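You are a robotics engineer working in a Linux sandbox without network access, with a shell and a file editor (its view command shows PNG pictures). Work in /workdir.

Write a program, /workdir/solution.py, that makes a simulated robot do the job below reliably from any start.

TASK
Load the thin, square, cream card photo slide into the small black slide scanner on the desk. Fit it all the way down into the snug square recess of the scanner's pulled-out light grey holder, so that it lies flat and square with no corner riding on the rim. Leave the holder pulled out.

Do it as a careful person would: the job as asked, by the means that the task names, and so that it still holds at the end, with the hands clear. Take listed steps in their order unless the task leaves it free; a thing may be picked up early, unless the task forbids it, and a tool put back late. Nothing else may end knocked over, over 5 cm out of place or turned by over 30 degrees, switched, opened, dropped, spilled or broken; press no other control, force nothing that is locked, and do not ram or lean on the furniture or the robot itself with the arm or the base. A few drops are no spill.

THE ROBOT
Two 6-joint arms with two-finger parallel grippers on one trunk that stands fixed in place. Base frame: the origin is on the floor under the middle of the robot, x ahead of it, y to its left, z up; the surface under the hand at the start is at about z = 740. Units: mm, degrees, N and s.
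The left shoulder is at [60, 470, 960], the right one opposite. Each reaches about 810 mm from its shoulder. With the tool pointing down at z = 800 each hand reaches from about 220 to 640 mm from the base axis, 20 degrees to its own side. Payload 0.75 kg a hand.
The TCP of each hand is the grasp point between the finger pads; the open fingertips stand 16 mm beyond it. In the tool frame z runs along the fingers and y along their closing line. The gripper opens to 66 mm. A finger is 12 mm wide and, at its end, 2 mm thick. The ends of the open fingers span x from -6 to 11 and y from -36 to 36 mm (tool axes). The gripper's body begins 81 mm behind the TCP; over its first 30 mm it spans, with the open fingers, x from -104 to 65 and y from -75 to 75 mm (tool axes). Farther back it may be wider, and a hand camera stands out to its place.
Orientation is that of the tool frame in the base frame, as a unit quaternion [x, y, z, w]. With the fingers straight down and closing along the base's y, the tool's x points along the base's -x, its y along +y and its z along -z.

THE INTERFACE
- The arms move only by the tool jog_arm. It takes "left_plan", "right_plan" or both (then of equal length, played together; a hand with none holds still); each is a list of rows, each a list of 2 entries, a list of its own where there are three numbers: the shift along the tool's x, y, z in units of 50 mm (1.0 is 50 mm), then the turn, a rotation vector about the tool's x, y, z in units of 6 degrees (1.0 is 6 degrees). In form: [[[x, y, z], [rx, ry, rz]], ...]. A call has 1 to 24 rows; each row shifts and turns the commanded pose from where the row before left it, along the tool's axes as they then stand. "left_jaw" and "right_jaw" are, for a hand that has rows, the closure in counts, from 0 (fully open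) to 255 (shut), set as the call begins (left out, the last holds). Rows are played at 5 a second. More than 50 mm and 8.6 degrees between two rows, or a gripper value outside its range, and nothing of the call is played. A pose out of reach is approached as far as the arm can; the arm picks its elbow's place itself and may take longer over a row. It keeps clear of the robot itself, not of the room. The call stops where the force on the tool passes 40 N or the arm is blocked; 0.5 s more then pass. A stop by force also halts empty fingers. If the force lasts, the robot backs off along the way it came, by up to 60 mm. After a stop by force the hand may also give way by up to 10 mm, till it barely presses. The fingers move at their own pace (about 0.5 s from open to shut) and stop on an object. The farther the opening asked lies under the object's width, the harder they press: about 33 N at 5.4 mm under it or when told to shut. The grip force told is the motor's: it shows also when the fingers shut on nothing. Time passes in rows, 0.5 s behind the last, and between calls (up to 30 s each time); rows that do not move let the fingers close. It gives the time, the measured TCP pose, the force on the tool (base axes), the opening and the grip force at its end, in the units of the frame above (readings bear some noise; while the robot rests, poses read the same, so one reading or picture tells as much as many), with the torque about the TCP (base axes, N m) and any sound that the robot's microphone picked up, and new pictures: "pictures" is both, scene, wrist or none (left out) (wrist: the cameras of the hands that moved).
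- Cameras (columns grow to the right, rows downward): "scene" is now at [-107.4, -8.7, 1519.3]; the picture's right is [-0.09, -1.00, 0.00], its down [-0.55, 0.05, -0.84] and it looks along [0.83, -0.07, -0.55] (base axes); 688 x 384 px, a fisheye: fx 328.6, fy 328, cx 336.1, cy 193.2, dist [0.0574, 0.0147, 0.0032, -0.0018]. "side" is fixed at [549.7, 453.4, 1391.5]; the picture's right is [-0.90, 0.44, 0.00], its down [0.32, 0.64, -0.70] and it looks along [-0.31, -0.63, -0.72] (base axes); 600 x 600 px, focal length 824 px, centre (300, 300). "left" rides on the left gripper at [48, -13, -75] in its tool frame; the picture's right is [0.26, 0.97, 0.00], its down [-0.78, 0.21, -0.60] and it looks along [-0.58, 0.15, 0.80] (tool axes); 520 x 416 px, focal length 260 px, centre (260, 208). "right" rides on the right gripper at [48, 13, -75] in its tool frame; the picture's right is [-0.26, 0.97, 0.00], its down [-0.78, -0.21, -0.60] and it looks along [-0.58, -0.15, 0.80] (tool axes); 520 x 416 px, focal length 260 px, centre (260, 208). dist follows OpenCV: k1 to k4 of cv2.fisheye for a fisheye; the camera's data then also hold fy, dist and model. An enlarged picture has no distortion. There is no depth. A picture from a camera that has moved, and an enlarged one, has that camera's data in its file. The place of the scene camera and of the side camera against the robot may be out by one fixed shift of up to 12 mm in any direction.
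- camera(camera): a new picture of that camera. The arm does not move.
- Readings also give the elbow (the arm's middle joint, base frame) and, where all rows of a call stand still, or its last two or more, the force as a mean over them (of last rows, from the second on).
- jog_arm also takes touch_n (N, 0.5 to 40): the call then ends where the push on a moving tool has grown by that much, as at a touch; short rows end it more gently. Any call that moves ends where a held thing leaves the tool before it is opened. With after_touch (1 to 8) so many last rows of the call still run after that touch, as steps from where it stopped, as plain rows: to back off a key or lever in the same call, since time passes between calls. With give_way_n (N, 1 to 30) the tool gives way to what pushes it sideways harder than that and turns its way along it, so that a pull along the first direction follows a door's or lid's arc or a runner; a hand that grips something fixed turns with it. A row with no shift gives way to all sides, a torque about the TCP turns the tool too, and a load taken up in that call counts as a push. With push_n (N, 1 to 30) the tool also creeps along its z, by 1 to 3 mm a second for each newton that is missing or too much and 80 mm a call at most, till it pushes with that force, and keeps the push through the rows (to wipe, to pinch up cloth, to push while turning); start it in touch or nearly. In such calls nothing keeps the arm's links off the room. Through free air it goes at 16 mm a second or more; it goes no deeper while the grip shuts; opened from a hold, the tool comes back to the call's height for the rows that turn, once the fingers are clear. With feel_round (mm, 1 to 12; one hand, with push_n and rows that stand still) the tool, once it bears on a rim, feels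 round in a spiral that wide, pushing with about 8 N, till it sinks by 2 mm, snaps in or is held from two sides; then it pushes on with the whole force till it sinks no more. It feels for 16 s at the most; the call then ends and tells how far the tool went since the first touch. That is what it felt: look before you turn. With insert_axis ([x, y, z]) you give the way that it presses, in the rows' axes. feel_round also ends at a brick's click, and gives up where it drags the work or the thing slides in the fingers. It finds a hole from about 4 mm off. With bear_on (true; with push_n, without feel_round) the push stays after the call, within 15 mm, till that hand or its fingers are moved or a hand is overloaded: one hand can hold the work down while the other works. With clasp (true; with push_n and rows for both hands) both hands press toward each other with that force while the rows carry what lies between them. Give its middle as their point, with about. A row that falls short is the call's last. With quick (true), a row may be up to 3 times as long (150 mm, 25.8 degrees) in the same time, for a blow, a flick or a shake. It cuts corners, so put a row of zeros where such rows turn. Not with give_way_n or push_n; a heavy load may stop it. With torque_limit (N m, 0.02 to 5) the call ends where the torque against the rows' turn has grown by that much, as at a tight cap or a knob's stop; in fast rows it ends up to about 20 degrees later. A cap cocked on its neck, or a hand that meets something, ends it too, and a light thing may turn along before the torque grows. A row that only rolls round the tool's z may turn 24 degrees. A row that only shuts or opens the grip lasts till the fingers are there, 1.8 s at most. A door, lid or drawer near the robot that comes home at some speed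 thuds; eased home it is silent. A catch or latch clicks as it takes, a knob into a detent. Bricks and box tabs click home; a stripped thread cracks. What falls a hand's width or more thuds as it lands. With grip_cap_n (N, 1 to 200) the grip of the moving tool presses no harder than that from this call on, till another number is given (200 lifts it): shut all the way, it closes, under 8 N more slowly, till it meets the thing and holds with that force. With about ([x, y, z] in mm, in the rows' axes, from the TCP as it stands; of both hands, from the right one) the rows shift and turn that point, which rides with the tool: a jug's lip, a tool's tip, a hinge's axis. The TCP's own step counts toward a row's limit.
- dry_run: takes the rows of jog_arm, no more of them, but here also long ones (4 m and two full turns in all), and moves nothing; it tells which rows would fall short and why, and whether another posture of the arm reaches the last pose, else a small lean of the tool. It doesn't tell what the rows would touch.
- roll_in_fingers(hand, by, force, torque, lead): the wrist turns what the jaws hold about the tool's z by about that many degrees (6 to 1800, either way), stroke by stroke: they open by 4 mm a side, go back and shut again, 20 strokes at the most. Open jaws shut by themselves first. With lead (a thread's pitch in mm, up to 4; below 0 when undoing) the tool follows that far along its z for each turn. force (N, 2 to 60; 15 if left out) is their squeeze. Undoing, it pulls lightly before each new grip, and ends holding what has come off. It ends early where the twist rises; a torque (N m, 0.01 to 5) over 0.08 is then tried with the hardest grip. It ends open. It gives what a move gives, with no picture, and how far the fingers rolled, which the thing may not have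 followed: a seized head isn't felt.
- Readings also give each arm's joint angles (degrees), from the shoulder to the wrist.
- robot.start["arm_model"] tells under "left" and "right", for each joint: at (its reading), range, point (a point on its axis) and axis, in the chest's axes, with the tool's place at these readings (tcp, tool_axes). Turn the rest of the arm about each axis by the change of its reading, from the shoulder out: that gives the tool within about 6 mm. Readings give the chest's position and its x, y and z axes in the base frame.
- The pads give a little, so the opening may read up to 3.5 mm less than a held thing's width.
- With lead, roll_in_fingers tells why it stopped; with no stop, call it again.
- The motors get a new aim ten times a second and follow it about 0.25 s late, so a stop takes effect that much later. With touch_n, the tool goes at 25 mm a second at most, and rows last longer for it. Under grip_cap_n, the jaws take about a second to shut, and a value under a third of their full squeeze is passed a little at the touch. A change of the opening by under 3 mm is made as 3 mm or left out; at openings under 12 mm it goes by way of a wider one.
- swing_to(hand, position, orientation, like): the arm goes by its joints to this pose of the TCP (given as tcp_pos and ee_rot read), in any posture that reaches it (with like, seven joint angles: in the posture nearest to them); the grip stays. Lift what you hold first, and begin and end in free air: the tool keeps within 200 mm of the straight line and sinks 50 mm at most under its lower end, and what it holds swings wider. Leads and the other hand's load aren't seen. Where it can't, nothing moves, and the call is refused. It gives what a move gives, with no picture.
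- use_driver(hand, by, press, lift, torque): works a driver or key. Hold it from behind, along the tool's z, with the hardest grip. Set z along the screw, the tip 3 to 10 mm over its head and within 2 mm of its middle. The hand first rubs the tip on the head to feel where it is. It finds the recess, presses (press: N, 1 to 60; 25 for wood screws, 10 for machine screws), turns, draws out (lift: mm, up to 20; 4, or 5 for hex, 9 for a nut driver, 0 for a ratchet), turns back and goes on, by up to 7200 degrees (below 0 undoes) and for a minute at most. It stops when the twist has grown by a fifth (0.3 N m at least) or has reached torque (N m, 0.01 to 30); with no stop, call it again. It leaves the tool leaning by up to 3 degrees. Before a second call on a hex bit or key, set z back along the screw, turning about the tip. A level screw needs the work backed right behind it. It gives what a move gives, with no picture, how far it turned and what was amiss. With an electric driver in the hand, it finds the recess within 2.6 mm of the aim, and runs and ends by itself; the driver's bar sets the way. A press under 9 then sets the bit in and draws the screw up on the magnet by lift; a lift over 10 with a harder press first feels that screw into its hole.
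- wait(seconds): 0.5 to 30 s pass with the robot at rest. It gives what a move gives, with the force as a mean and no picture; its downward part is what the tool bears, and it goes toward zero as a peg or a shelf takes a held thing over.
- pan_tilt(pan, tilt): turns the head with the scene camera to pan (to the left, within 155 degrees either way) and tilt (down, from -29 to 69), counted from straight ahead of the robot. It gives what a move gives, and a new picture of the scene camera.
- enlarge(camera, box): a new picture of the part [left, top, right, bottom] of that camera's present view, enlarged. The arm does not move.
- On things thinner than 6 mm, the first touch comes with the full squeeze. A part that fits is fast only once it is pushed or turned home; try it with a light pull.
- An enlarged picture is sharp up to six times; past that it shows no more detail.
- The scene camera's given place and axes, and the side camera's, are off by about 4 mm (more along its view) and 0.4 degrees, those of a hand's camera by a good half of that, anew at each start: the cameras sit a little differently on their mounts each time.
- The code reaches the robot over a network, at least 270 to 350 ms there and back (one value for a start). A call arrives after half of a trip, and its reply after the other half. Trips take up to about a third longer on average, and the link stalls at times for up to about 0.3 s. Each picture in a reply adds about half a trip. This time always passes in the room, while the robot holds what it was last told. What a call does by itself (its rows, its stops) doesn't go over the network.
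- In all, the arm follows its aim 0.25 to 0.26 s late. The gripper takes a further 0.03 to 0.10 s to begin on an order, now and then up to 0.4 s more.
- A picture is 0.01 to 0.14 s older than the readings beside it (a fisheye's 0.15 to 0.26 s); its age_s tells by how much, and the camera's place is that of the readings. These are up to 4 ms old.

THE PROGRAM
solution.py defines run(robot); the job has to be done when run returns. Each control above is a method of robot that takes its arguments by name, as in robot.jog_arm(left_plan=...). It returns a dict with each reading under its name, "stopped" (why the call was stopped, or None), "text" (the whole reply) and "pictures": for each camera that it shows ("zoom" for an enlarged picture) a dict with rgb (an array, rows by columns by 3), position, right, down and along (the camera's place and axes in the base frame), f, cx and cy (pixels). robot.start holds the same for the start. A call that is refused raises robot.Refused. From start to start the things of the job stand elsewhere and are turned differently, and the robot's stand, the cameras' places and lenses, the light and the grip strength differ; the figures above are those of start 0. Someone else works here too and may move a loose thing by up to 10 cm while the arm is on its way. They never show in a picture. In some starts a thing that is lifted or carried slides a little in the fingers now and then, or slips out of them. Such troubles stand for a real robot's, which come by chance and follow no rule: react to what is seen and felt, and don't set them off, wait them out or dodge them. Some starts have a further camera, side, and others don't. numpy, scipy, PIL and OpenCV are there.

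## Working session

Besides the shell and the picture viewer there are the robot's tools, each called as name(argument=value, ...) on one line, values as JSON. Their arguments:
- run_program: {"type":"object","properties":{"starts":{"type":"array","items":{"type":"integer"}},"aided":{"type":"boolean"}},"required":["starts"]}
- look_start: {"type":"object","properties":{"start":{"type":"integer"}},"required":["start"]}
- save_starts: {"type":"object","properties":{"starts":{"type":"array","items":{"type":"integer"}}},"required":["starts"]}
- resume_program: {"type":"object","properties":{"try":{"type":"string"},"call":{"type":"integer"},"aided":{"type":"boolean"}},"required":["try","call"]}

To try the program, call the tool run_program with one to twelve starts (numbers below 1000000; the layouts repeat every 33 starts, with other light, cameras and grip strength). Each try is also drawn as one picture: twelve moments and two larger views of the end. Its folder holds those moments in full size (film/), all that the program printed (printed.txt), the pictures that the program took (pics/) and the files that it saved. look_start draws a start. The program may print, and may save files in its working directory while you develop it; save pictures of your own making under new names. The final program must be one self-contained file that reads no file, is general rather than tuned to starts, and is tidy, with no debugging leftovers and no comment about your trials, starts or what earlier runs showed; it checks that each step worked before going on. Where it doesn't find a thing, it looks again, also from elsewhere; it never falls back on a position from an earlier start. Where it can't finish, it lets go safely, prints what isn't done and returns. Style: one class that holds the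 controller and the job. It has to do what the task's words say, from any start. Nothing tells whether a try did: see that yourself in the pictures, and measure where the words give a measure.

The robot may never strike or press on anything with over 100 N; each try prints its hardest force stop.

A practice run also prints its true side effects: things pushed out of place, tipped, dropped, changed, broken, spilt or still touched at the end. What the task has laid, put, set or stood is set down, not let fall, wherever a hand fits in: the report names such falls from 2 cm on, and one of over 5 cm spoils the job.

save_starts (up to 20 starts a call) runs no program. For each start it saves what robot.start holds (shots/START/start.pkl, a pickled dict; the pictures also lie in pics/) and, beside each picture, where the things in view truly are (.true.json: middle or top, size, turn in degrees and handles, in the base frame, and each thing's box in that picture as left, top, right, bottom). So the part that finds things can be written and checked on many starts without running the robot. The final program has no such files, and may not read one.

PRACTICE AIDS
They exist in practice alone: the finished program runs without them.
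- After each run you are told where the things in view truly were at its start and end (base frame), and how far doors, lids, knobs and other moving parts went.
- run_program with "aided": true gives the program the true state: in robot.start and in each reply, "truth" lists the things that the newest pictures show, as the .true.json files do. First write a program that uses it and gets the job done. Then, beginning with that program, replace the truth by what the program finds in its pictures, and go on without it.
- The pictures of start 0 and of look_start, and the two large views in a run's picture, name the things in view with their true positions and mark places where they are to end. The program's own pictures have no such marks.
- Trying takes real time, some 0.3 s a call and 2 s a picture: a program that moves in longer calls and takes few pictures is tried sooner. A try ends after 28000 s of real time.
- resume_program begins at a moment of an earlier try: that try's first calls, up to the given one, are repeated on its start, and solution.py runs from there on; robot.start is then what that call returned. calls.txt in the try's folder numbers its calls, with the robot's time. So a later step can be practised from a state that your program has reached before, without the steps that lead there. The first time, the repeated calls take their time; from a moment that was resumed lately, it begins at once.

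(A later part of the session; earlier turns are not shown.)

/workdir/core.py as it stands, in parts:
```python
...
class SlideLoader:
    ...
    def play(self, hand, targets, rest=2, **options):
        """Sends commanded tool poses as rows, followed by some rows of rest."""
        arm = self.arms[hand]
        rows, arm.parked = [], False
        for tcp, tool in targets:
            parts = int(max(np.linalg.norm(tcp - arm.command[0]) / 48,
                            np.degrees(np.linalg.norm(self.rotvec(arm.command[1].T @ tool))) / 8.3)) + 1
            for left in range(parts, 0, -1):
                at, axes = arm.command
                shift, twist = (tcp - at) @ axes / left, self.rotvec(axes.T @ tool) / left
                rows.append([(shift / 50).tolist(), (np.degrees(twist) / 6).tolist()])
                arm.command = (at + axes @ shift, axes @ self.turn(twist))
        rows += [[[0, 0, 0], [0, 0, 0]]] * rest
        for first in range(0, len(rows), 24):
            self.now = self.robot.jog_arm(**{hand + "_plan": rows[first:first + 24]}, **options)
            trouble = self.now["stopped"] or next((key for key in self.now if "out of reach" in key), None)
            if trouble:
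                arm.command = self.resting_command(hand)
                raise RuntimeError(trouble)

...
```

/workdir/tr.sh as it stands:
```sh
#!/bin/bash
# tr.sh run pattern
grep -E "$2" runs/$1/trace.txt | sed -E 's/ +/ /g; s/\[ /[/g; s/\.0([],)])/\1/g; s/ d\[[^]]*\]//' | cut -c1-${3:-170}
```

run_program(starts=[112,113,114,115,116,117,118,119,120,121], aided=true)

```text
start 112: the program ran to its end; ended at 98 s after 60 calls; force stops 0; side effects: none; picture: runs/029_start112/film.png
truly, at the start (base frame, mm): beach slide middle [473.0, -81.0, 741.0], turned -167.0 degrees; slide scanner holder well top [480.0, 100.0, 762.0], turned -90.0 degrees; slide scanner power button middle [570.0, 130.0, 851.0], slid to -0.0 (shut 0.0, open 3.0); slide scanner holder middle [462.0, 100.0, 764.0], slid to 85.0 (shut 0.0, open 85.0); slide scanner scan button middle [570.0, 70.0, 851.0], slid to -0.0 (shut 0.0, open 3.0); slide scanner middle [575.0, 100.0, 795.0], turned -90.0 degrees; wireless memory key middle [596.0, 300.0, 747.0], turned -90.0 degrees; slide scanner cord middle [711.0, 191.0, 784.0]
truly, at the end (base frame, mm): beach slide middle [480.0, 102.0, 765.0], turned 179.0 degrees; slide scanner holder well top [479.0, 101.0, 762.0], turned -91.0 degrees; wireless memory key middle [596.0, 300.0, 747.0], turned -90.0 degrees; slide scanner power button middle [570.0, 130.0, 851.0], slid to -0.0 (shut 0.0, open 3.0); slide scanner holder middle [461.0, 102.0, 764.0], slid to 85.0 (shut 0.0, open 85.0); slide scanner scan button middle [569.0, 70.0, 851.0], slid to -0.0 (shut 0.0, open 3.0); slide scanner middle [574.0, 100.0, 795.0], turned -91.0 degrees
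truly, parts that move: slide scanner power button slides from 0 (shut) to 3 (open) mm: -0 at the start, -0 to -0 on the way, -0 at the end; slide scanner holder slides from 0 (shut) to 85 (open) mm: 85 at the start, 85 to 85 on the way, 85 at the end; slide scanner scan button slides from 0 (shut) to 3 (open) mm: -0 at the start, -0 to -0 on the way, -0 at the end
The slide lies in the recess.

start 113: the program ran to its end; ended at 132 s after 75 calls; force stops 0; side effects: none; picture: runs/029_start113/film.png
truly, at the start (base frame, mm): beach slide middle [402.0, -23.0, 741.0], turned 131.0 degrees; slide scanner holder well top [430.0, 50.0, 762.0], turned -90.0 degrees; slide scanner power button middle [520.0, 80.0, 851.0], slid to -0.0 (shut 0.0, open 3.0); wireless memory key middle [446.0, 250.0, 747.0], turned -90.0 degrees; slide scanner scan button middle [520.0, 20.0, 851.0], slid to -0.0 (shut 0.0, open 3.0); slide scanner holder middle [412.0, 50.0, 764.0], slid to 85.0 (shut 0.0, open 85.0); slide scanner middle [525.0, 50.0, 795.0], turned -90.0 degrees; slide scanner cord middle [661.0, 141.0, 784.0]
truly, at the end (base frame, mm): beach slide middle [432.0, 50.0, 765.0], turned -180.0 degrees; slide scanner holder well top [430.0, 50.0, 762.0], turned -90.0 degrees; wireless memory key middle [446.0, 250.0, 747.0], turned -90.0 degrees; slide scanner power button middle [520.0, 80.0, 851.0], slid to -0.0 (shut 0.0, open 3.0); slide scanner holder middle [412.0, 50.0, 764.0], slid to 85.0 (shut 0.0, open 85.0); slide scanner middle [525.0, 50.0, 795.0], turned -90.0 degrees; slide scanner scan button middle [520.0, 20.0, 851.0], slid to -0.0 (shut 0.0, open 3.0); slide scanner cord middle [661.0, 141.0, 784.0]
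truly, parts that move: slide scanner power button slides from 0 (shut) to 3 (open) mm: -0 at the start, -0 to -0 on the way, -0 at the end; slide scanner scan button slides from 0 (shut) to 3 (open) mm: -0 at the start, -0 to -0 on the way, -0 at the end; slide scanner holder slides from 0 (shut) to 85 (open) mm: 85 at the start, 84.9 to 85 on the way, 85 at the end
The slide lies in the recess.

start 114: the program ran to its end; ended at 105 s after 61 calls; force stops 0; side effects: none; picture: runs/029_start114/film.png
truly, at the start (base frame, mm): beach slide middle [358.0, -208.0, 741.0], turned 57.0 degrees; slide scanner holder well top [430.0, 50.0, 762.0], turned -90.0 degrees; slide scanner power button middle [520.0, 80.0, 851.0], slid to -0.0 (shut 0.0, open 3.0); slide scanner scan button middle [520.0, 20.0, 851.0], slid to -0.0 (shut 0.0, open 3.0); slide scanner holder middle [412.0, 50.0, 764.0], slid to 85.0 (shut 0.0, open 85.0); wireless memory key middle [380.0, 128.0, 747.0], turned -90.0 degrees; slide scanner middle [525.0, 50.0, 795.0], turned -90.0 degrees; slide scanner cord middle [661.0, 142.0, 784.0]
truly, at the end (base frame, mm): beach slide middle [431.0, 49.0, 765.0], turned 90.0 degrees; slide scanner holder well top [430.0, 50.0, 762.0], turned -90.0 degrees; wireless memory key middle [380.0, 128.0, 747.0], turned -90.0 degrees; slide scanner power button middle [520.0, 80.0, 851.0], slid to -0.0 (shut 0.0, open 3.0); slide scanner holder middle [412.0, 50.0, 764.0], slid to 85.0 (shut 0.0, open 85.0); slide scanner scan button middle [520.0, 20.0, 851.0], slid to -0.0 (shut 0.0, open 3.0); slide scanner middle [525.0, 50.0, 795.0], turned -90.0 degrees; slide scanner cord middle [661.0, 142.0, 784.0]
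truly, parts that move: slide scanner power button slides from 0 (shut) to 3 (open) mm: -0 at the start, -0 to -0 on the way, -0 at the end; slide scanner scan button slides from 0 (shut) to 3 (open) mm: -0 at the start, -0 to -0 on the way, -0 at the end; slide scanner holder slides from 0 (shut) to 85 (open) mm: 85 at the start, 84 to 85 on the way, 85 at the end
The slide lies in the recess.

start 115: the program ran to its end; ended at 59 s after 36 calls; force stops 0; side effects: none; picture: runs/029_start115/film.png
truly, at the start (base frame, mm): beach slide middle [355.0, -39.0, 741.0], turned -55.0 degrees; slide scanner holder well top [430.0, 50.0, 762.0], turned -90.0 degrees; slide scanner power button middle [520.0, 80.0, 851.0], slid to -0.0 (shut 0.0, open 3.0); slide scanner scan button middle [520.0, 20.0, 851.0], slid to -0.0 (shut 0.0, open 3.0); wireless memory key middle [380.0, 327.0, 747.0], turned -90.0 degrees; slide scanner middle [525.0, 50.0, 795.0], turned -90.0 degrees; slide scanner holder middle [412.0, 50.0, 764.0], slid to 85.0 (shut 0.0, open 85.0); slide scanner cord middle [661.0, 142.0, 784.0]; slide scanner plug middle [720.0, 200.0, 753.0], turned -90.0 degrees
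truly, at the end (base frame, mm): beach slide middle [431.0, 52.0, 765.0], turned -1.0 degrees; slide scanner holder well top [429.0, 52.0, 762.0], turned -91.0 degrees; wireless memory key middle [380.0, 327.0, 747.0], turned -90.0 degrees; slide scanner power button middle [520.0, 81.0, 851.0], slid to -0.0 (shut 0.0, open 3.0); slide scanner holder middle [411.0, 52.0, 764.0], slid to 85.0 (shut 0.0, open 85.0); slide scanner middle [524.0, 51.0, 795.0], turned -91.0 degrees; slide scanner scan button middle [519.0, 21.0, 851.0], slid to -0.0 (shut 0.0, open 3.0); slide scanner cord middle [660.0, 141.0, 784.0]
truly, parts that move: slide scanner power button slides from 0 (shut) to 3 (open) mm: -0 at the start, -0 to -0 on the way, -0 at the end; slide scanner scan button slides from 0 (shut) to 3 (open) mm: -0 at the start, -0 to -0 on the way, -0 at the end; slide scanner holder slides from 0 (shut) to 85 (open) mm: 85 at the start, 85 to 85 on the way, 85 at the end
The slide lies in the recess.

start 116: the program ran to its end; ended at 93 s after 57 calls; force stops 0; side effects: none; picture: runs/029_start116/film.png
truly, at the start (base frame, mm): beach slide middle [256.0, 57.0, 741.0], turned 118.0 degrees; slide scanner holder well top [269.0, 339.0, 762.0], turned -45.0 degrees; slide scanner scan button middle [354.0, 382.0, 851.0], slid to -0.0 (shut 0.0, open 3.0); slide scanner power button middle [311.0, 424.0, 851.0], slid to -0.0 (shut 0.0, open 3.0); slide scanner middle [336.0, 407.0, 795.0], turned -45.0 degrees; slide scanner cord middle [367.0, 567.0, 784.0]; slide scanner holder middle [256.0, 327.0, 764.0], slid to 85.0 (shut 0.0, open 85.0); slide scanner plug middle [368.0, 651.0, 753.0], turned -45.0 degrees
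truly, at the end (base frame, mm): beach slide middle [271.0, 340.0, 765.0], turned 136.0 degrees; slide scanner holder well top [270.0, 338.0, 762.0], turned -44.0 degrees; slide scanner scan button middle [354.0, 382.0, 851.0], slid to -0.0 (shut 0.0, open 3.0); slide scanner power button middle [310.0, 424.0, 851.0], slid to -0.0 (shut 0.0, open 3.0); slide scanner middle [336.0, 406.0, 795.0], turned -44.0 degrees; slide scanner holder middle [258.0, 325.0, 764.0], slid to 84.2 (shut 0.0, open 85.0); slide scanner cord middle [366.0, 568.0, 784.0]; slide scanner plug middle [368.0, 651.0, 753.0], turned -45.0 degrees
truly, parts that move: slide scanner scan button slides from 0 (shut) to 3 (open) mm: -0 at the start, -0 to -0 on the way, -0 at the end; slide scanner power button slides from 0 (shut) to 3 (open) mm: -0 at the start, -0 to -0 on the way, -0 at the end; slide scanner holder slides from 0 (shut) to 85 (open) mm: 85 at the start, 84.2 to 85 on the way, 84.2 at the end
The slide lies in the recess.

start 117: the program ran to its end; ended at 99 s after 60 calls; force stops 0; side effects: none; picture: runs/029_start117/film.png
truly, at the start (base frame, mm): beach slide middle [287.0, -208.0, 741.0], turned 97.0 degrees; slide scanner holder well top [430.0, 50.0, 762.0], turned -90.0 degrees; slide scanner power button middle [520.0, 80.0, 851.0], slid to -0.0 (shut 0.0, open 3.0); slide scanner scan button middle [520.0, 20.0, 851.0], slid to -0.0 (shut 0.0, open 3.0); slide scanner holder middle [412.0, 50.0, 764.0], slid to 85.0 (shut 0.0, open 85.0); wireless memory key middle [380.0, 100.0, 747.0], turned -90.0 degrees; slide scanner middle [525.0, 50.0, 795.0], turned -90.0 degrees; slide scanner cord middle [661.0, 142.0, 784.0]
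truly, at the end (base frame, mm): beach slide middle [431.0, 52.0, 765.0], turned 90.0 degrees; slide scanner holder well top [429.0, 52.0, 762.0], turned -91.0 degrees; slide scanner power button middle [520.0, 80.0, 851.0], slid to -0.0 (shut 0.0, open 3.0); wireless memory key middle [380.0, 100.0, 747.0], turned -90.0 degrees; slide scanner holder middle [411.0, 52.0, 764.0], slid to 85.0 (shut 0.0, open 85.0); slide scanner scan button middle [519.0, 20.0, 851.0], slid to -0.0 (shut 0.0, open 3.0); slide scanner middle [524.0, 50.0, 795.0], turned -91.0 degrees; slide scanner cord middle [660.0, 141.0, 784.0]
truly, parts that move: slide scanner power button slides from 0 (shut) to 3 (open) mm: -0 at the start, -0 to -0 on the way, -0 at the end; slide scanner scan button slides from 0 (shut) to 3 (open) mm: -0 at the start, -0 to -0 on the way, -0 at the end; slide scanner holder slides from 0 (shut) to 85 (open) mm: 85 at the start, 84.6 to 85 on the way, 85 at the end
The slide lies in the recess.

start 118: the program ran to its end; ended at 170 s after 99 calls; force stops 0; side effects: none; picture: runs/029_start118/film.png
truly, at the start (base frame, mm): beach slide middle [455.0, -200.0, 741.0], turned -49.0 degrees; slide scanner holder well top [430.0, 50.0, 762.0], turned -90.0 degrees; slide scanner power button middle [520.0, 80.0, 851.0], slid to -0.0 (shut 0.0, open 3.0); slide scanner scan button middle [520.0, 20.0, 851.0], slid to -0.0 (shut 0.0, open 3.0); slide scanner holder middle [412.0, 50.0, 764.0], slid to 85.0 (shut 0.0, open 85.0); slide scanner middle [525.0, 50.0, 795.0], turned -90.0 degrees; wireless memory key middle [474.0, 250.0, 747.0], turned -90.0 degrees; slide scanner cord middle [661.0, 141.0, 784.0]
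truly, at the end (base frame, mm): beach slide middle [429.0, 51.0, 765.0], turned -90.0 degrees; slide scanner holder well top [430.0, 51.0, 762.0], turned -90.0 degrees; wireless memory key middle [474.0, 250.0, 747.0], turned -90.0 degrees; slide scanner power button middle [520.0, 80.0, 851.0], slid to -0.0 (shut 0.0, open 3.0); slide scanner holder middle [412.0, 51.0, 764.0], slid to 85.0 (shut 0.0, open 85.0); slide scanner scan button middle [520.0, 20.0, 851.0], slid to -0.0 (shut 0.0, open 3.0); slide scanner middle [525.0, 50.0, 795.0], turned -90.0 degrees; slide scanner cord middle [661.0, 141.0, 784.0]
truly, parts that move: slide scanner power button slides from 0 (shut) to 3 (open) mm: -0 at the start, -0 to -0 on the way, -0 at the end; slide scanner scan button slides from 0 (shut) to 3 (open) mm: -0 at the start, -0 to -0 on the way, -0 at the end; slide scanner holder slides from 0 (shut) to 85 (open) mm: 85 at the start, 83.8 to 85 on the way, 85 at the end
Trouble: the slide is no longer where it was
Trouble: stopped in row 7 (left hand): the held thing left the tool; the commanded pose is now the measured one
The slide lies in the recess.

start 119: the program ran to its end; ended at 100 s after 61 calls; force stops 0; side effects: none; picture: runs/029_start119/film.png
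truly, at the start (base frame, mm): beach slide middle [291.0, -119.0, 741.0], turned 92.0 degrees; slide scanner holder well top [430.0, 100.0, 762.0], turned -90.0 degrees; slide scanner power button middle [520.0, 130.0, 851.0], slid to -0.0 (shut 0.0, open 3.0); slide scanner scan button middle [520.0, 70.0, 851.0], slid to -0.0 (shut 0.0, open 3.0); slide scanner holder middle [412.0, 100.0, 764.0], slid to 85.0 (shut 0.0, open 85.0); slide scanner middle [525.0, 100.0, 795.0], turned -90.0 degrees; wireless memory key middle [380.0, 333.0, 747.0], turned -90.0 degrees; slide scanner cord middle [661.0, 191.0, 784.0]; slide scanner plug middle [720.0, 250.0, 753.0], turned -90.0 degrees
truly, at the end (base frame, mm): beach slide middle [430.0, 102.0, 765.0], turned 90.0 degrees; slide scanner holder well top [430.0, 101.0, 762.0], turned -91.0 degrees; wireless memory key middle [380.0, 333.0, 747.0], turned -90.0 degrees; slide scanner power button middle [520.0, 130.0, 851.0], slid to -0.0 (shut 0.0, open 3.0); slide scanner holder middle [411.0, 101.0, 764.0], slid to 85.0 (shut 0.0, open 85.0); slide scanner scan button middle [519.0, 70.0, 851.0], slid to -0.0 (shut 0.0, open 3.0); slide scanner middle [525.0, 100.0, 795.0], turned -91.0 degrees; slide scanner cord middle [660.0, 191.0, 784.0]
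truly, parts that move: slide scanner power button slides from 0 (shut) to 3 (open) mm: -0 at the start, -0 to -0 on the way, -0 at the end; slide scanner scan button slides from 0 (shut) to 3 (open) mm: -0 at the start, -0 to -0 on the way, -0 at the end; slide scanner holder slides from 0 (shut) to 85 (open) mm: 85 at the start, 84.9 to 85 on the way, 85 at the end
The slide lies in the recess.

start 120: the program ran to its end; ended at 164 s after 96 calls; force stops 0; side effects: none; picture: runs/029_start120/film.png
truly, at the start (base frame, mm): beach slide middle [443.0, -92.0, 741.0], turned 158.0 degrees; slide scanner holder well top [430.0, 50.0, 762.0], turned -90.0 degrees; slide scanner power button middle [520.0, 80.0, 851.0], slid to -0.0 (shut 0.0, open 3.0); slide scanner scan button middle [520.0, 20.0, 851.0], slid to -0.0 (shut 0.0, open 3.0); slide scanner holder middle [412.0, 50.0, 764.0], slid to 85.0 (shut 0.0, open 85.0); slide scanner middle [525.0, 50.0, 795.0], turned -90.0 degrees; wireless memory key middle [579.0, 250.0, 747.0], turned -90.0 degrees; slide scanner cord middle [661.0, 142.0, 784.0]; slide scanner plug middle [720.0, 200.0, 753.0], turned -90.0 degrees
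truly, at the end (base frame, mm): beach slide middle [432.0, 52.0, 765.0], turned 90.0 degrees; slide scanner holder well top [430.0, 52.0, 762.0], turned -91.0 degrees; wireless memory key middle [579.0, 250.0, 747.0], turned -90.0 degrees; slide scanner power button middle [520.0, 81.0, 851.0], slid to -0.0 (shut 0.0, open 3.0); slide scanner holder middle [411.0, 52.0, 764.0], slid to 85.0 (shut 0.0, open 85.0); slide scanner middle [525.0, 51.0, 795.0], turned -91.0 degrees; slide scanner scan button middle [519.0, 21.0, 851.0], slid to -0.0 (shut 0.0, open 3.0); slide scanner cord middle [660.0, 141.0, 784.0]
truly, parts that move: slide scanner power button slides from 0 (shut) to 3 (open) mm: -0 at the start, -0 to -0 on the way, -0 at the end; slide scanner scan button slides from 0 (shut) to 3 (open) mm: -0 at the start, -0 to -0 on the way, -0 at the end; slide scanner holder slides from 0 (shut) to 85 (open) mm: 85 at the start, 83.1 to 85 on the way, 85 at the end
Trouble: the slide is no longer where it was
Trouble: stopped in row 5 (left hand): the held thing left the tool; the commanded pose is now the measured one
The slide lies in the recess.

start 121: the program ran to its end; ended at 103 s after 63 calls; force stops 0; side effects: none; picture: runs/029_start121/film.png
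truly, at the start (base frame, mm): beach slide middle [435.0, -272.0, 741.0], turned -32.0 degrees; slide scanner holder well top [430.0, 50.0, 762.0], turned -90.0 degrees; slide scanner power button middle [520.0, 80.0, 851.0], slid to -0.0 (shut 0.0, open 3.0); slide scanner scan button middle [520.0, 20.0, 851.0], slid to -0.0 (shut 0.0, open 3.0); slide scanner holder middle [412.0, 50.0, 764.0], slid to 85.0 (shut 0.0, open 85.0); slide scanner middle [525.0, 50.0, 795.0], turned -90.0 degrees; wireless memory key middle [380.0, 210.0, 747.0], turned -90.0 degrees; slide scanner cord middle [661.0, 141.0, 784.0]
truly, at the end (base frame, mm): beach slide middle [431.0, 52.0, 765.0], turned 0.0 degrees; slide scanner holder well top [429.0, 52.0, 762.0], turned -91.0 degrees; wireless memory key middle [380.0, 210.0, 747.0], turned -90.0 degrees; slide scanner power button middle [520.0, 80.0, 851.0], slid to -0.0 (shut 0.0, open 3.0); slide scanner holder middle [411.0, 52.0, 764.0], slid to 85.0 (shut 0.0, open 85.0); slide scanner scan button middle [519.0, 20.0, 851.0], slid to -0.0 (shut 0.0, open 3.0); slide scanner middle [524.0, 50.0, 795.0], turned -91.0 degrees; slide scanner cord middle [660.0, 141.0, 784.0]
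truly, parts that move: slide scanner power button slides from 0 (shut) to 3 (open) mm: -0 at the start, -0 to -0 on the way, -0 at the end; slide scanner scan button slides from 0 (shut) to 3 (open) mm: -0 at the start, -0 to -0 on the way, -0 at the end; slide scanner holder slides from 0 (shut) to 85 (open) mm: 85 at the start, 85 to 85 on the way, 85 at the end
The slide lies in the recess.
```

run_program(starts=[122,123,124,125,126,127,128,129,130,131], aided=true)

```text
start 122: the program ran to its end; ended at 101 s after 57 calls; force stops 0; side effects: none; picture: runs/030_start122/film.png
truly, at the start (base frame, mm): beach slide middle [509.0, -175.0, 741.0], turned 152.0 degrees; slide scanner holder well top [430.0, 50.0, 762.0], turned -90.0 degrees; slide scanner power button middle [520.0, 80.0, 851.0], slid to -0.0 (shut 0.0, open 3.0); slide scanner scan button middle [520.0, 20.0, 851.0], slid to -0.0 (shut 0.0, open 3.0); slide scanner holder middle [412.0, 50.0, 764.0], slid to 85.0 (shut 0.0, open 85.0); slide scanner middle [525.0, 50.0, 795.0], turned -90.0 degrees; wireless memory key middle [528.0, 250.0, 747.0], turned -90.0 degrees; slide scanner cord middle [661.0, 141.0, 784.0]
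truly, at the end (base frame, mm): beach slide middle [431.0, 49.0, 765.0], turned -179.0 degrees; slide scanner holder well top [430.0, 50.0, 762.0], turned -90.0 degrees; wireless memory key middle [528.0, 250.0, 747.0], turned -90.0 degrees; slide scanner power button middle [520.0, 80.0, 851.0], slid to -0.0 (shut 0.0, open 3.0); slide scanner holder middle [412.0, 50.0, 764.0], slid to 85.0 (shut 0.0, open 85.0); slide scanner scan button middle [520.0, 20.0, 851.0], slid to -0.0 (shut 0.0, open 3.0); slide scanner middle [525.0, 50.0, 795.0], turned -90.0 degrees; slide scanner cord middle [661.0, 142.0, 784.0]
truly, parts that move: slide scanner power button slides from 0 (shut) to 3 (open) mm: -0 at the start, -0 to -0 on the way, -0 at the end; slide scanner scan button slides from 0 (shut) to 3 (open) mm: -0 at the start, -0 to -0 on the way, -0 at the end; slide scanner holder slides from 0 (shut) to 85 (open) mm: 85 at the start, 84.3 to 85 on the way, 85 at the end
Trouble: stopped in row 16 (right hand): the held thing left the tool; the commanded pose is now the measured one
The slide lies in the recess.

start 123: the program ran to its end; ended at 99 s after 60 calls; force stops 0; side effects: none; picture: runs/030_start123/film.png
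truly, at the start (base frame, mm): beach slide middle [430.0, -36.0, 741.0], turned 157.0 degrees; slide scanner holder well top [480.0, 50.0, 762.0], turned -90.0 degrees; slide scanner scan button middle [570.0, 20.0, 851.0], slid to -0.0 (shut 0.0, open 3.0); slide scanner holder middle [462.0, 50.0, 764.0], slid to 85.0 (shut 0.0, open 85.0); slide scanner power button middle [570.0, 80.0, 851.0], slid to -0.0 (shut 0.0, open 3.0); slide scanner middle [575.0, 50.0, 795.0], turned -90.0 degrees; wireless memory key middle [342.0, 250.0, 747.0], turned -90.0 degrees
truly, at the end (base frame, mm): beach slide middle [479.0, 51.0, 765.0], turned 90.0 degrees; slide scanner holder well top [480.0, 50.0, 762.0], turned -90.0 degrees; wireless memory key middle [342.0, 250.0, 747.0], turned -90.0 degrees; slide scanner power button middle [570.0, 80.0, 851.0], slid to -0.0 (shut 0.0, open 3.0); slide scanner holder middle [462.0, 51.0, 764.0], slid to 85.0 (shut 0.0, open 85.0); slide scanner scan button middle [570.0, 20.0, 851.0], slid to -0.0 (shut 0.0, open 3.0); slide scanner middle [575.0, 50.0, 795.0], turned -90.0 degrees
truly, parts that move: slide scanner scan button slides from 0 (shut) to 3 (open) mm: -0 at the start, -0 to -0 on the way, -0 at the end; slide scanner holder slides from 0 (shut) to 85 (open) mm: 85 at the start, 84.7 to 85 on the way, 85 at the end; slide scanner power button slides from 0 (shut) to 3 (open) mm: -0 at the start, -0 to -0 on the way, -0 at the end
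The slide lies in the recess.

start 124: the program ran to its end; ended at 118 s after 70 calls; force stops 0; side effects: none; picture: runs/030_start124/film.png
truly, at the start (base frame, mm): beach slide middle [558.0, -131.0, 741.0], turned 44.0 degrees; slide scanner holder well top [480.0, 50.0, 762.0], turned -90.0 degrees; slide scanner power button middle [570.0, 80.0, 851.0], slid to -0.0 (shut 0.0, open 3.0); slide scanner holder middle [462.0, 50.0, 764.0], slid to 85.0 (shut 0.0, open 85.0); slide scanner scan button middle [570.0, 20.0, 851.0], slid to -0.0 (shut 0.0, open 3.0); slide scanner middle [575.0, 50.0, 795.0], turned -90.0 degrees; wireless memory key middle [467.0, 250.0, 747.0], turned -90.0 degrees; slide scanner cord middle [711.0, 141.0, 784.0]; slide scanner plug middle [770.0, 200.0, 753.0], turned -90.0 degrees
truly, at the end (base frame, mm): beach slide middle [479.0, 53.0, 765.0], turned -1.0 degrees; slide scanner holder well top [479.0, 52.0, 762.0], turned -91.0 degrees; wireless memory key middle [467.0, 250.0, 747.0], turned -90.0 degrees; slide scanner power button middle [569.0, 81.0, 851.0], slid to -0.0 (shut 0.0, open 3.0); slide scanner holder middle [461.0, 52.0, 764.0], slid to 85.0 (shut 0.0, open 85.0); slide scanner scan button middle [568.0, 21.0, 851.0], slid to -0.0 (shut 0.0, open 3.0); slide scanner middle [574.0, 50.0, 795.0], turned -91.0 degrees
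truly, parts that move: slide scanner power button slides from 0 (shut) to 3 (open) mm: -0 at the start, -0 to -0 on the way, -0 at the end; slide scanner holder slides from 0 (shut) to 85 (open) mm: 85 at the start, 84.6 to 85 on the way, 85 at the end; slide scanner scan button slides from 0 (shut) to 3 (open) mm: -0 at the start, -0 to -0 on the way, -0 at the end
Trouble: the slide is no longer where it was
The slide lies in the recess.

start 125: the program ran to its end; ended at 116 s after 69 calls; force stops 0; side effects: none; picture: runs/030_start125/film.png
truly, at the start (base frame, mm): beach slide middle [416.0, -76.0, 741.0], turned -28.0 degrees; slide scanner holder well top [430.0, 50.0, 762.0], turned -90.0 degrees; slide scanner power button middle [520.0, 80.0, 851.0], slid to -0.0 (shut 0.0, open 3.0); slide scanner holder middle [412.0, 50.0, 764.0], slid to 85.0 (shut 0.0, open 85.0); wireless memory key middle [380.0, 177.0, 747.0], turned -90.0 degrees; slide scanner scan button middle [520.0, 20.0, 851.0], slid to -0.0 (shut 0.0, open 3.0); slide scanner middle [525.0, 50.0, 795.0], turned -90.0 degrees; slide scanner cord middle [661.0, 142.0, 784.0]
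truly, at the end (base frame, mm): beach slide middle [429.0, 52.0, 765.0], turned -1.0 degrees; slide scanner holder well top [429.0, 52.0, 762.0], turned -91.0 degrees; wireless memory key middle [380.0, 177.0, 747.0], turned -90.0 degrees; slide scanner power button middle [520.0, 81.0, 851.0], slid to -0.0 (shut 0.0, open 3.0); slide scanner holder middle [411.0, 52.0, 764.0], slid to 85.0 (shut 0.0, open 85.0); slide scanner scan button middle [519.0, 21.0, 851.0], slid to -0.0 (shut 0.0, open 3.0); slide scanner middle [524.0, 51.0, 795.0], turned -91.0 degrees; slide scanner cord middle [660.0, 141.0, 784.0]
truly, parts that move: slide scanner power button slides from 0 (shut) to 3 (open) mm: -0 at the start, -0 to -0 on the way, -0 at the end; slide scanner holder slides from 0 (shut) to 85 (open) mm: 85 at the start, 84.9 to 85 on the way, 85 at the end; slide scanner scan button slides from 0 (shut) to 3 (open) mm: -0 at the start, -0 to -0 on the way, -0 at the end
Trouble: the slide is no longer where it was
The slide lies in the recess.

start 126: the program ran to its end; ended at 96 s after 57 calls; force stops 0; side effects: none; picture: runs/030_start126/film.png
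truly, at the start (base frame, mm): beach slide middle [229.0, 51.0, 741.0], turned -91.0 degrees; slide scanner holder well top [269.0, 339.0, 762.0], turned -45.0 degrees; slide scanner scan button middle [354.0, 382.0, 851.0], slid to -0.0 (shut 0.0, open 3.0); slide scanner power button middle [311.0, 424.0, 851.0], slid to -0.0 (shut 0.0, open 3.0); slide scanner middle [336.0, 407.0, 795.0], turned -45.0 degrees; slide scanner holder middle [256.0, 327.0, 764.0], slid to 85.0 (shut 0.0, open 85.0); slide scanner cord middle [367.0, 567.0, 784.0]; slide scanner plug middle [368.0, 651.0, 753.0], turned -45.0 degrees
truly, at the end (base frame, mm): beach slide middle [269.0, 340.0, 765.0], turned -45.0 degrees; slide scanner holder well top [268.0, 340.0, 762.0], turned -45.0 degrees; slide scanner scan button middle [353.0, 382.0, 851.0], slid to -0.0 (shut 0.0, open 3.0); slide scanner power button middle [311.0, 424.0, 851.0], slid to -0.0 (shut 0.0, open 3.0); slide scanner middle [336.0, 407.0, 795.0], turned -45.0 degrees; slide scanner holder middle [255.0, 327.0, 764.0], slid to 84.9 (shut 0.0, open 85.0); slide scanner cord middle [367.0, 567.0, 784.0]; slide scanner plug middle [368.0, 651.0, 753.0], turned -45.0 degrees
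truly, parts that move: slide scanner scan button slides from 0 (shut) to 3 (open) mm: -0 at the start, -0 to -0 on the way, -0 at the end; slide scanner power button slides from 0 (shut) to 3 (open) mm: -0 at the start, -0 to -0 on the way, -0 at the end; slide scanner holder slides from 0 (shut) to 85 (open) mm: 85 at the start, 84.4 to 85 on the way, 84.9 at the end
The slide lies in the recess.

start 127: the program ran to its end; ended at 98 s after 57 calls; force stops 0; side effects: none; picture: runs/030_start127/film.png
truly, at the start (base frame, mm): beach slide middle [304.0, -133.0, 741.0], turned 89.0 degrees; slide scanner holder well top [430.0, 50.0, 762.0], turned -90.0 degrees; slide scanner power button middle [520.0, 80.0, 851.0], slid to -0.0 (shut 0.0, open 3.0); slide scanner holder middle [412.0, 50.0, 764.0], slid to 85.0 (shut 0.0, open 85.0); slide scanner scan button middle [520.0, 20.0, 851.0], slid to -0.0 (shut 0.0, open 3.0); slide scanner middle [525.0, 50.0, 795.0], turned -90.0 degrees; wireless memory key middle [380.0, 329.0, 747.0], turned -90.0 degrees; slide scanner cord middle [661.0, 141.0, 784.0]
truly, at the end (base frame, mm): beach slide middle [428.0, 52.0, 765.0], turned 180.0 degrees; slide scanner holder well top [430.0, 51.0, 762.0], turned -90.0 degrees; wireless memory key middle [380.0, 329.0, 747.0], turned -90.0 degrees; slide scanner power button middle [520.0, 80.0, 851.0], slid to -0.0 (shut 0.0, open 3.0); slide scanner holder middle [411.0, 51.0, 764.0], slid to 85.0 (shut 0.0, open 85.0); slide scanner scan button middle [519.0, 20.0, 851.0], slid to -0.0 (shut 0.0, open 3.0); slide scanner middle [525.0, 50.0, 795.0], turned -90.0 degrees; slide scanner cord middle [660.0, 141.0, 784.0]
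truly, parts that move: slide scanner power button slides from 0 (shut) to 3 (open) mm: -0 at the start, -0 to -0 on the way, -0 at the end; slide scanner holder slides from 0 (shut) to 85 (open) mm: 85 at the start, 84.5 to 85 on the way, 85 at the end; slide scanner scan button slides from 0 (shut) to 3 (open) mm: -0 at the start, -0 to -0 on the way, -0 at the end
Trouble: stopped in row 6 (right hand): the held thing left the tool; the commanded pose is now the measured one
The slide lies in the recess.

start 128: the program ran to its end; ended at 111 s after 62 calls; force stops 0; side effects: none; picture: runs/030_start128/film.png
truly, at the start (base frame, mm): beach slide middle [384.0, -10.0, 741.0], turned -34.0 degrees; slide scanner holder well top [530.0, 50.0, 762.0], turned -90.0 degrees; wireless memory key middle [414.0, 250.0, 747.0], turned -90.0 degrees; slide scanner power button middle [620.0, 80.0, 851.0], slid to -0.0 (shut 0.0, open 3.0); slide scanner holder middle [512.0, 50.0, 764.0], slid to 85.0 (shut 0.0, open 85.0); slide scanner scan button middle [620.0, 20.0, 851.0], slid to -0.0 (shut 0.0, open 3.0); slide scanner middle [625.0, 50.0, 795.0], turned -90.0 degrees; slide scanner cord middle [761.0, 141.0, 784.0]; slide scanner plug middle [820.0, 200.0, 753.0], turned -90.0 degrees
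truly, at the end (base frame, mm): beach slide middle [528.0, 49.0, 765.0], turned 0.0 degrees; slide scanner holder well top [530.0, 49.0, 762.0], turned -90.0 degrees; wireless memory key middle [414.0, 250.0, 747.0], turned -90.0 degrees; slide scanner power button middle [620.0, 80.0, 851.0], slid to -0.0 (shut 0.0, open 3.0); slide scanner holder middle [512.0, 49.0, 764.0], slid to 85.0 (shut 0.0, open 85.0)
truly, parts that move: slide scanner power button slides from 0 (shut) to 3 (open) mm: -0 at the start, -0 to -0 on the way, -0 at the end; slide scanner holder slides from 0 (shut) to 85 (open) mm: 85 at the start, 84.2 to 85 on the way, 85 at the end; slide scanner scan button slides from 0 (shut) to 3 (open) mm: -0 at the start, -0 to -0 on the way, -0 at the end
Trouble: stopped in row 7 (left hand): the held thing left the tool; the commanded pose is now the measured one
The slide lies in the recess.

start 129: the program ran to its end; ended at 103 s after 60 calls; force stops 0; side effects: none; picture: runs/030_start129/film.png
truly, at the start (base frame, mm): beach slide middle [392.0, -176.0, 741.0], turned 152.0 degrees; slide scanner holder well top [430.0, 50.0, 762.0], turned -90.0 degrees; slide scanner scan button middle [520.0, 20.0, 851.0], slid to -0.0 (shut 0.0, open 3.0); slide scanner power button middle [520.0, 80.0, 851.0], slid to -0.0 (shut 0.0, open 3.0); slide scanner holder middle [412.0, 50.0, 764.0], slid to 85.0 (shut 0.0, open 85.0); slide scanner middle [525.0, 50.0, 795.0], turned -90.0 degrees; wireless memory key middle [380.0, 187.0, 747.0], turned -90.0 degrees
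truly, at the end (base frame, mm): beach slide middle [430.0, 52.0, 765.0], turned -179.0 degrees; slide scanner holder well top [430.0, 51.0, 762.0], turned -90.0 degrees; wireless memory key middle [380.0, 187.0, 747.0], turned -90.0 degrees; slide scanner power button middle [520.0, 80.0, 851.0], slid to -0.0 (shut 0.0, open 3.0); slide scanner holder middle [412.0, 51.0, 764.0], slid to 85.0 (shut 0.0, open 85.0); slide scanner scan button middle [520.0, 20.0, 851.0], slid to -0.0 (shut 0.0, open 3.0); slide scanner middle [525.0, 50.0, 795.0], turned -90.0 degrees; slide scanner cord middle [661.0, 141.0, 784.0]
truly, parts that move: slide scanner scan button slides from 0 (shut) to 3 (open) mm: -0 at the start, -0 to -0 on the way, -0 at the end; slide scanner power button slides from 0 (shut) to 3 (open) mm: -0 at the start, -0 to -0 on the way, -0 at the end; slide scanner holder slides from 0 (shut) to 85 (open) mm: 85 at the start, 84.2 to 85 on the way, 85 at the end
The slide lies in the recess.

start 130: the program ran to its end; ended at 352 s after 191 calls; force stops 0; side effects: none; picture: runs/030_start130/film.png
truly, at the start (base frame, mm): beach slide middle [583.0, -224.0, 741.0], turned 72.0 degrees; slide scanner holder well top [430.0, 50.0, 762.0], turned -90.0 degrees; slide scanner power button middle [520.0, 80.0, 851.0], slid to -0.0 (shut 0.0, open 3.0); slide scanner scan button middle [520.0, 20.0, 851.0], slid to -0.0 (shut 0.0, open 3.0); slide scanner holder middle [412.0, 50.0, 764.0], slid to 85.0 (shut 0.0, open 85.0); slide scanner middle [525.0, 50.0, 795.0], turned -90.0 degrees; wireless memory key middle [539.0, 250.0, 747.0], turned -90.0 degrees; slide scanner cord middle [661.0, 142.0, 784.0]
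truly, at the end (base frame, mm): beach slide middle [429.0, 53.0, 765.0], turned -1.0 degrees; slide scanner holder well top [429.0, 52.0, 762.0], turned -91.0 degrees; wireless memory key middle [539.0, 250.0, 747.0], turned -90.0 degrees; slide scanner power button middle [519.0, 81.0, 851.0], slid to -0.0 (shut 0.0, open 3.0); slide scanner holder middle [411.0, 53.0, 764.0], slid to 85.0 (shut 0.0, open 85.0); slide scanner scan button middle [518.0, 21.0, 851.0], slid to -0.0 (shut 0.0, open 3.0); slide scanner middle [524.0, 51.0, 795.0], turned -91.0 degrees; slide scanner cord middle [660.0, 141.0, 784.0]
truly, parts that move: slide scanner power button slides from 0 (shut) to 3 (open) mm: -0 at the start, -0 to -0 on the way, -0 at the end; slide scanner scan button slides from 0 (shut) to 3 (open) mm: -0 at the start, -0 to -0 on the way, -0 at the end; slide scanner holder slides from 0 (shut) to 85 (open) mm: 85 at the start, 85 to 85 on the way, 85 at the end
Trouble: the slide is no longer where it was
Trouble: there is no clear way for the slide
Trouble: the fingers did not close on the slide's edges
Trouble: right hand out of reach, approached as far as the arm can
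Trouble: right hand out of reach, approached as far as the arm can
Trouble: the right hand did not get to [ 626. -142.  770.   75.  -41.   -3.]
Trouble: right hand out of reach, approached as far as the arm can
Trouble: stopped in row 15 (right hand): the held thing left the tool; the commanded pose is now the measured one
The slide lies in the recess.

start 131: the program ran to its end; ended at 116 s after 68 calls; force stops 0; side effects: none; picture: runs/030_start131/film.png
truly, at the start (base frame, mm): beach slide middle [401.0, -162.0, 741.0], turned -98.0 degrees; slide scanner holder well top [430.0, 50.0, 762.0], turned -90.0 degrees; slide scanner scan button middle [520.0, 20.0, 851.0], slid to -0.0 (shut 0.0, open 3.0); slide scanner power button middle [520.0, 80.0, 851.0], slid to -0.0 (shut 0.0, open 3.0); slide scanner holder middle [412.0, 50.0, 764.0], slid to 85.0 (shut 0.0, open 85.0); slide scanner middle [525.0, 50.0, 795.0], turned -90.0 degrees; wireless memory key middle [380.0, 312.0, 747.0], turned -90.0 degrees
truly, at the end (base frame, mm): beach slide middle [430.0, 52.0, 765.0], turned -90.0 degrees; slide scanner holder well top [429.0, 51.0, 762.0], turned -90.0 degrees; wireless memory key middle [380.0, 312.0, 747.0], turned -90.0 degrees; slide scanner power button middle [519.0, 80.0, 851.0], slid to -0.0 (shut 0.0, open 3.0); slide scanner holder middle [411.0, 51.0, 764.0], slid to 85.0 (shut 0.0, open 85.0); slide scanner scan button middle [519.0, 20.0, 851.0], slid to -0.0 (shut 0.0, open 3.0); slide scanner middle [524.0, 50.0, 795.0], turned -90.0 degrees; slide scanner cord middle [660.0, 141.0, 784.0]
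truly, parts that move: slide scanner scan button slides from 0 (shut) to 3 (open) mm: -0 at the start, -0 to -0 on the way, -0 at the end; slide scanner power button slides from 0 (shut) to 3 (open) mm: -0 at the start, -0 to -0 on the way, -0 at the end; slide scanner holder slides from 0 (shut) to 85 (open) mm: 85 at the start, 84.6 to 85 on the way, 85 at the end
Trouble: the slide is no longer where it was
The slide lies in the recess.
```

```bash
cd /workdir && ./tr.sh 030_start130 'TROUBLE|DRAG|SETDOWN|plan_|jaw|touch|HELD|locate slide' 210 | sed -E "s/RuntimeError//; s/'//g; s/array//g" | head -75
```

```text
 11.6 plan_grasp left 1 (46,) None
 11.6 plan_grasp right 9 (33,) (([0., 0., 0., 90., 0., 0.]), 10)
 21.6 [7] locate slide [584. -229.3 742. -105. -2.3 -0.3] seen 1.00 sup 1.00 1.00 hand [9.1 -31.3 150. 87.3 -9.4 1.6] skew [2.2 -0.9]
 21.6 plan_grasp right 9 (28,) (([0., 0., 0., 90., 0., 0.]), 10)
 26.1 [8] locate slide [585.8 -224. 742. -105. -0.3 0.2] seen 1.00 sup 1.00 1.00 hand [0.6 -15.5 90.9 90. -10.1 0.2] skew [2.5 -0.8]
 28.4 [9] locate slide None
 28.4 TROUBLE (the slide is no longer where it was) [step, fetch, close_in] ([617, -146, 741], 71, 0, [740, 743])
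 34.5 plan_grasp left 1 (46,) None
 34.5 plan_grasp right 9 (33,) (([0., 0., 0., 90., 0., 0.]), 10)
 36.9 [11] locate slide [616.9 -142.4 742.4 -106.4 0.2 0.4] seen 1.00 sup 1.00 1.00 hand [89.5 -35.3 150.8 92. -8.7 -1. ] skew [2.4 -0.4]
 36.9 plan_grasp right 9 (28,) (([0., 0., 0., 90., 0., 0.]), 34)
 41.6 [12] locate slide [621.7 -144.5 743.8 -106.6 -0.6 0.6] seen 1.00 sup 0.87 0.81 hand [0.9 -59.5 73. 89.7 -33.2 0.5] skew [3.1 0. ]
 44.0 [13] locate slide [620.3 -145. 743. -106.7 -0.2 0. ] seen 1.00 sup 0.85 0.81 hand [-2.3 -25.7 34.5 90.1 -33.9 0.4] skew [3.3 -0. ]
 46.5 [14] locate slide [620.2 -145.6 743.2 -106.8 -0.1 -0.1] seen 1.00 sup 0.87 0.81 hand [-3.7 -9.8 10.2 90.4 -34.2 0.1] skew [3.3 -0.1]
 49.3 touch [0.2 6.1 1.9 0.2 -0.3 0.3] [-22.73, -15.45, 10.11]
 51.7 jaw 0 49.1 12.3 ([620, -140, 742], 70, 0, [740, 744])
 53.3 [15] locate slide [620.5 -140.2 750.2 -106.7 0.3 -0.1] seen 0.80 sup 0.92 0.81 hand [-0.2 -1.1 0.4 90.4 -34.4 -0.3]
 53.3 HELD [0.7 -0.2 -1. -90.4 0. -34.4]
 53.3 SETDOWN right [315. 0. 743.2 -1.9 0. 0. ]
 53.3 TROUBLE (there is no clear way for the slide) [step, fetch, set_down, set_down, carry] ([619, -141, 748], 70, 0, [747, 750])
 53.3 SETDOWN right [620.2 -145.6 743.2 -16.8 0. 0. ]
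 55.8 [16] locate slide [619.8 -144.8 763.7 -107. 0.2 -0. ] seen 0.80 sup 0.92 0.81 hand [-0.2 -1. 0.4 90.4 -34.3 -0.4]
 55.8 HELD [0.6 -0.2 -0.9 -90.4 0.1 -34.3]
 60.1 touch [1.3 0.5 -1.4 -0.5 -0.1 0.5] [-18.44, -13.97, 9.64]
 62.1 jaw 53.5 53.3 0.1 ([619, -145, 741], 70, 0, [740, 743])
 66.4 jaw 66.0 65.9 0.0 ([619, -145, 741], 70, 0, [740, 743])
 71.8 plan_grasp left 1 (46,) None
 71.8 plan_grasp right 9 (33,) (([0., 0., 0., 90., 0., 0.]), 41)
 74.0 [18] locate slide [625. -138.3 745.7 -107.1 0.6 0.2] seen 1.00 sup 0.87 0.81 hand [11.5 -141.5 146.8 91.4 -40.1 -2.3] skew [2.8 0.3]
 74.0 plan_grasp right 9 (28,) (([0., 0., 0., 180., 0., 0.]), 41)
 80.7 [19] locate slide [613.9 -140.3 740.9 -106.3 0.9 0.4] seen 1.00 sup 1.00 1.00 hand [60.5 8. 72.7 179.3 -40. 0.3] skew [2. 0.9]
 83.2 [20] locate slide [614.6 -141.2 739.7 -106.2 0.2 0. ] seen 1.00 sup 1.00 1.00 hand [32.5 -0.1 31.6 -179.4 -40.8 -0.5] skew [1.8 1. ]
 85.8 [21] locate slide [615.7 -142.1 739.2 -106.2 0.1 0.1] seen 1.00 sup 1.00 1.00 hand [13.6 0.1 9.9 -179.9 -40.8 -0.1] skew [1.7 1.1]
 88.6 touch [4.5 -3.9 2.5 -0. -0.1 -0.5] [-20.59, -10.89, 11.65]
 92.0 jaw 0 7.1 0.1 ([635, -149, 741], 70, 0, [740, 743])
 92.0 TROUBLE ("the fingers did not close on the slides edges") [step, fetch, pick, pinch] ([635, -149, 741], 70, 0, [740, 743])
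 94.0 jaw 53.5 53.3 0.0 ([629, -147, 741], 70, 0, [740, 743])
 98.3 jaw 66.0 65.9 0.0 ([629, -147, 741], 70, 0, [740, 743])
 103.6 plan_grasp left 1 (46,) None
 103.6 plan_grasp right 9 (33,) (([0., 0., 0., 270., 0., 0.]), 34)
 105.9 [23] locate slide [633.1 -145.9 740.5 72.9 1.4 0.9] seen 1.00 sup 0.68 0.62 hand [-8. 122.7 148.5 -89.4 -34.3 0.5] skew [2.7 -0.2]
 105.9 plan_grasp right 9 (28,) (([0., 0., 0., 0., 0., 0.]), 41)
 113.3 [24] locate slide [624.4 -142.3 740.8 -105.9 1. 0.9] seen 1.00 sup 1.00 1.00 hand [60.1 11.8 71.5 178.2 -39.9 0.7] skew [2. 0.9]
 115.7 [25] locate slide [624.3 -143. 739.5 -105.9 0.2 0. ] seen 1.00 sup 1.00 1.00 hand [33.2 -1.3 30.4 -179.5 -40.8 -0.5] skew [1.8 1. ]
 118.4 [26] locate slide [625.4 -143.7 739.2 -105.9 0.1 0.1] seen 1.00 sup 1.00 1.00 hand [12.2 -0.7 9.1 -179.4 -40.8 -0.5] skew [1.7 1.1]
 121.2 touch [3.5 -2.9 2.6 0.4 -0. -0.7] [-22.51, -11.06, 12.11]
 123.6 jaw 0 49.1 11.8 ([630, -147, 742], 71, 0, [740, 743])
 125.2 [27] locate slide [626.8 -144.9 746.9 -105.2 -0.1 0.8] seen 0.77 sup 1.00 1.00 hand [2.8 -0.3 1.2 -179.9 -41.1 -0.3]
 125.2 HELD [1.4 -0.3 -2.8 -179.8 -41.1 -0.3]
 125.2 SETDOWN right [315. 0. 739.1 -1.9 0. 0. ]
 129.0 TROUBLE (right hand out of reach, approached as far as the arm can) [step, fetch, set_down, set_down, carry, move, move, play, play] ([507, -90, 763], 41, 1, [761, 765])
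 129.0 SETDOWN right [625.4 -143.7 739.1 74.1 0. 0. ]
 132.7 [28] locate slide [624.9 -145.8 768.2 -105.7 -3.6 0.7] seen 0.80 sup 0.90 0.77 hand [0.5 -0.2 2.4 179.9 -44.9 -0.7]
 132.7 HELD [-1.3 -0.2 -2. -179.2 -44.9 -1. ]
 136.1 touch [0.1 1.7 6.1 0.9 -0.1 -1.1] [3.55, 1.46, 4.51]
 138.1 jaw 53.5 55.2 0.1 ([629, -144, 741], 70, 0, [740, 743])
 142.4 jaw 66.0 65.9 0.1 ([629, -144, 741], 70, 0, [740, 743])
 147.8 plan_grasp left 1 (46,) None
 147.8 plan_grasp right 9 (33,) (([0., 0., 0., 90., 0., 0.]), 34)
 150.1 [30] locate slide [632.1 -143.5 740.5 -107.2 -1.9 -0.6] seen 1.00 sup 0.68 0.58 hand [12.8 -118.1 149.4 90.5 -33.9 1.1] skew [3.4 -0. ]
 150.1 plan_grasp right 9 (28,) (([0., 0., 0., 180., 0., 0.]), 41)
 157.1 [31] locate slide [624. -139.3 741.5 -106.1 1.5 0.5] seen 1.00 sup 1.00 1.00 hand [59.5 9.5 68.7 179.1 -39.3 0.1] skew [2.1 0.9]
 159.5 [32] locate slide [624.3 -140.9 739.6 -106.1 0.3 0. ] seen 1.00 sup 1.00 1.00 hand [32.1 -0.9 30.7 -179.6 -40.5 -0.3] skew [1.9 1. ]
 162.0 [33] locate slide [625.6 -141.4 739.1 -106.1 0.1 0.1] seen 1.00 sup 1.00 1.00 hand [13.2 -1.3 8.1 -179.9 -40.6 -0.2] skew [1.8 1.1]
 164.8 touch [3.2 -3.6 2.5 -0.1 0. -0.4] [-21.66, -11.18, 11.07]
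 167.2 jaw 0 49.3 11.8 ([632, -146, 742], 70, 0, [740, 743])
 168.8 [34] locate slide [630.3 -143.7 747. -105.9 -0.1 0.6] seen 0.78 sup 1.00 1.00 hand [2.9 -0.3 1.1 179.9 -40.9 -0.2]
 168.8 HELD [1.4 -0.3 -2.7 -179.6 -40.9 -0.4]
 168.8 SETDOWN right [315. 0. 739.1 -1.9 0. 0. ]
 172.3 TROUBLE (right hand out of reach, approached as far as the arm can) [step, fetch, set_down, set_down, carry, move, move, play, play] ([509, -89, 763], 40, 1, [761, 766])
 172.3 SETDOWN right [625.5 -141.5 739.1 73.9 0. 0. ]
 176.0 [35] locate slide [624. -143.4 769. -105.7 -1.2 1. ] seen 0.79 sup 0.90 0.77 hand [0.6 -0.2 1.3 179.7 -41.9 -0.5]
 176.0 HELD [-0.5 -0.2 -1.4 -179.1 -41.9 -1. ]
 179.6 touch [1.2 1.2 7.5 1.3 0.4 -1.6] [-19.49, -7.59, 7.06]
 181.6 jaw 53.5 53.2 0.1 ([630, -142, 741], 70, 0, [740, 743])
```

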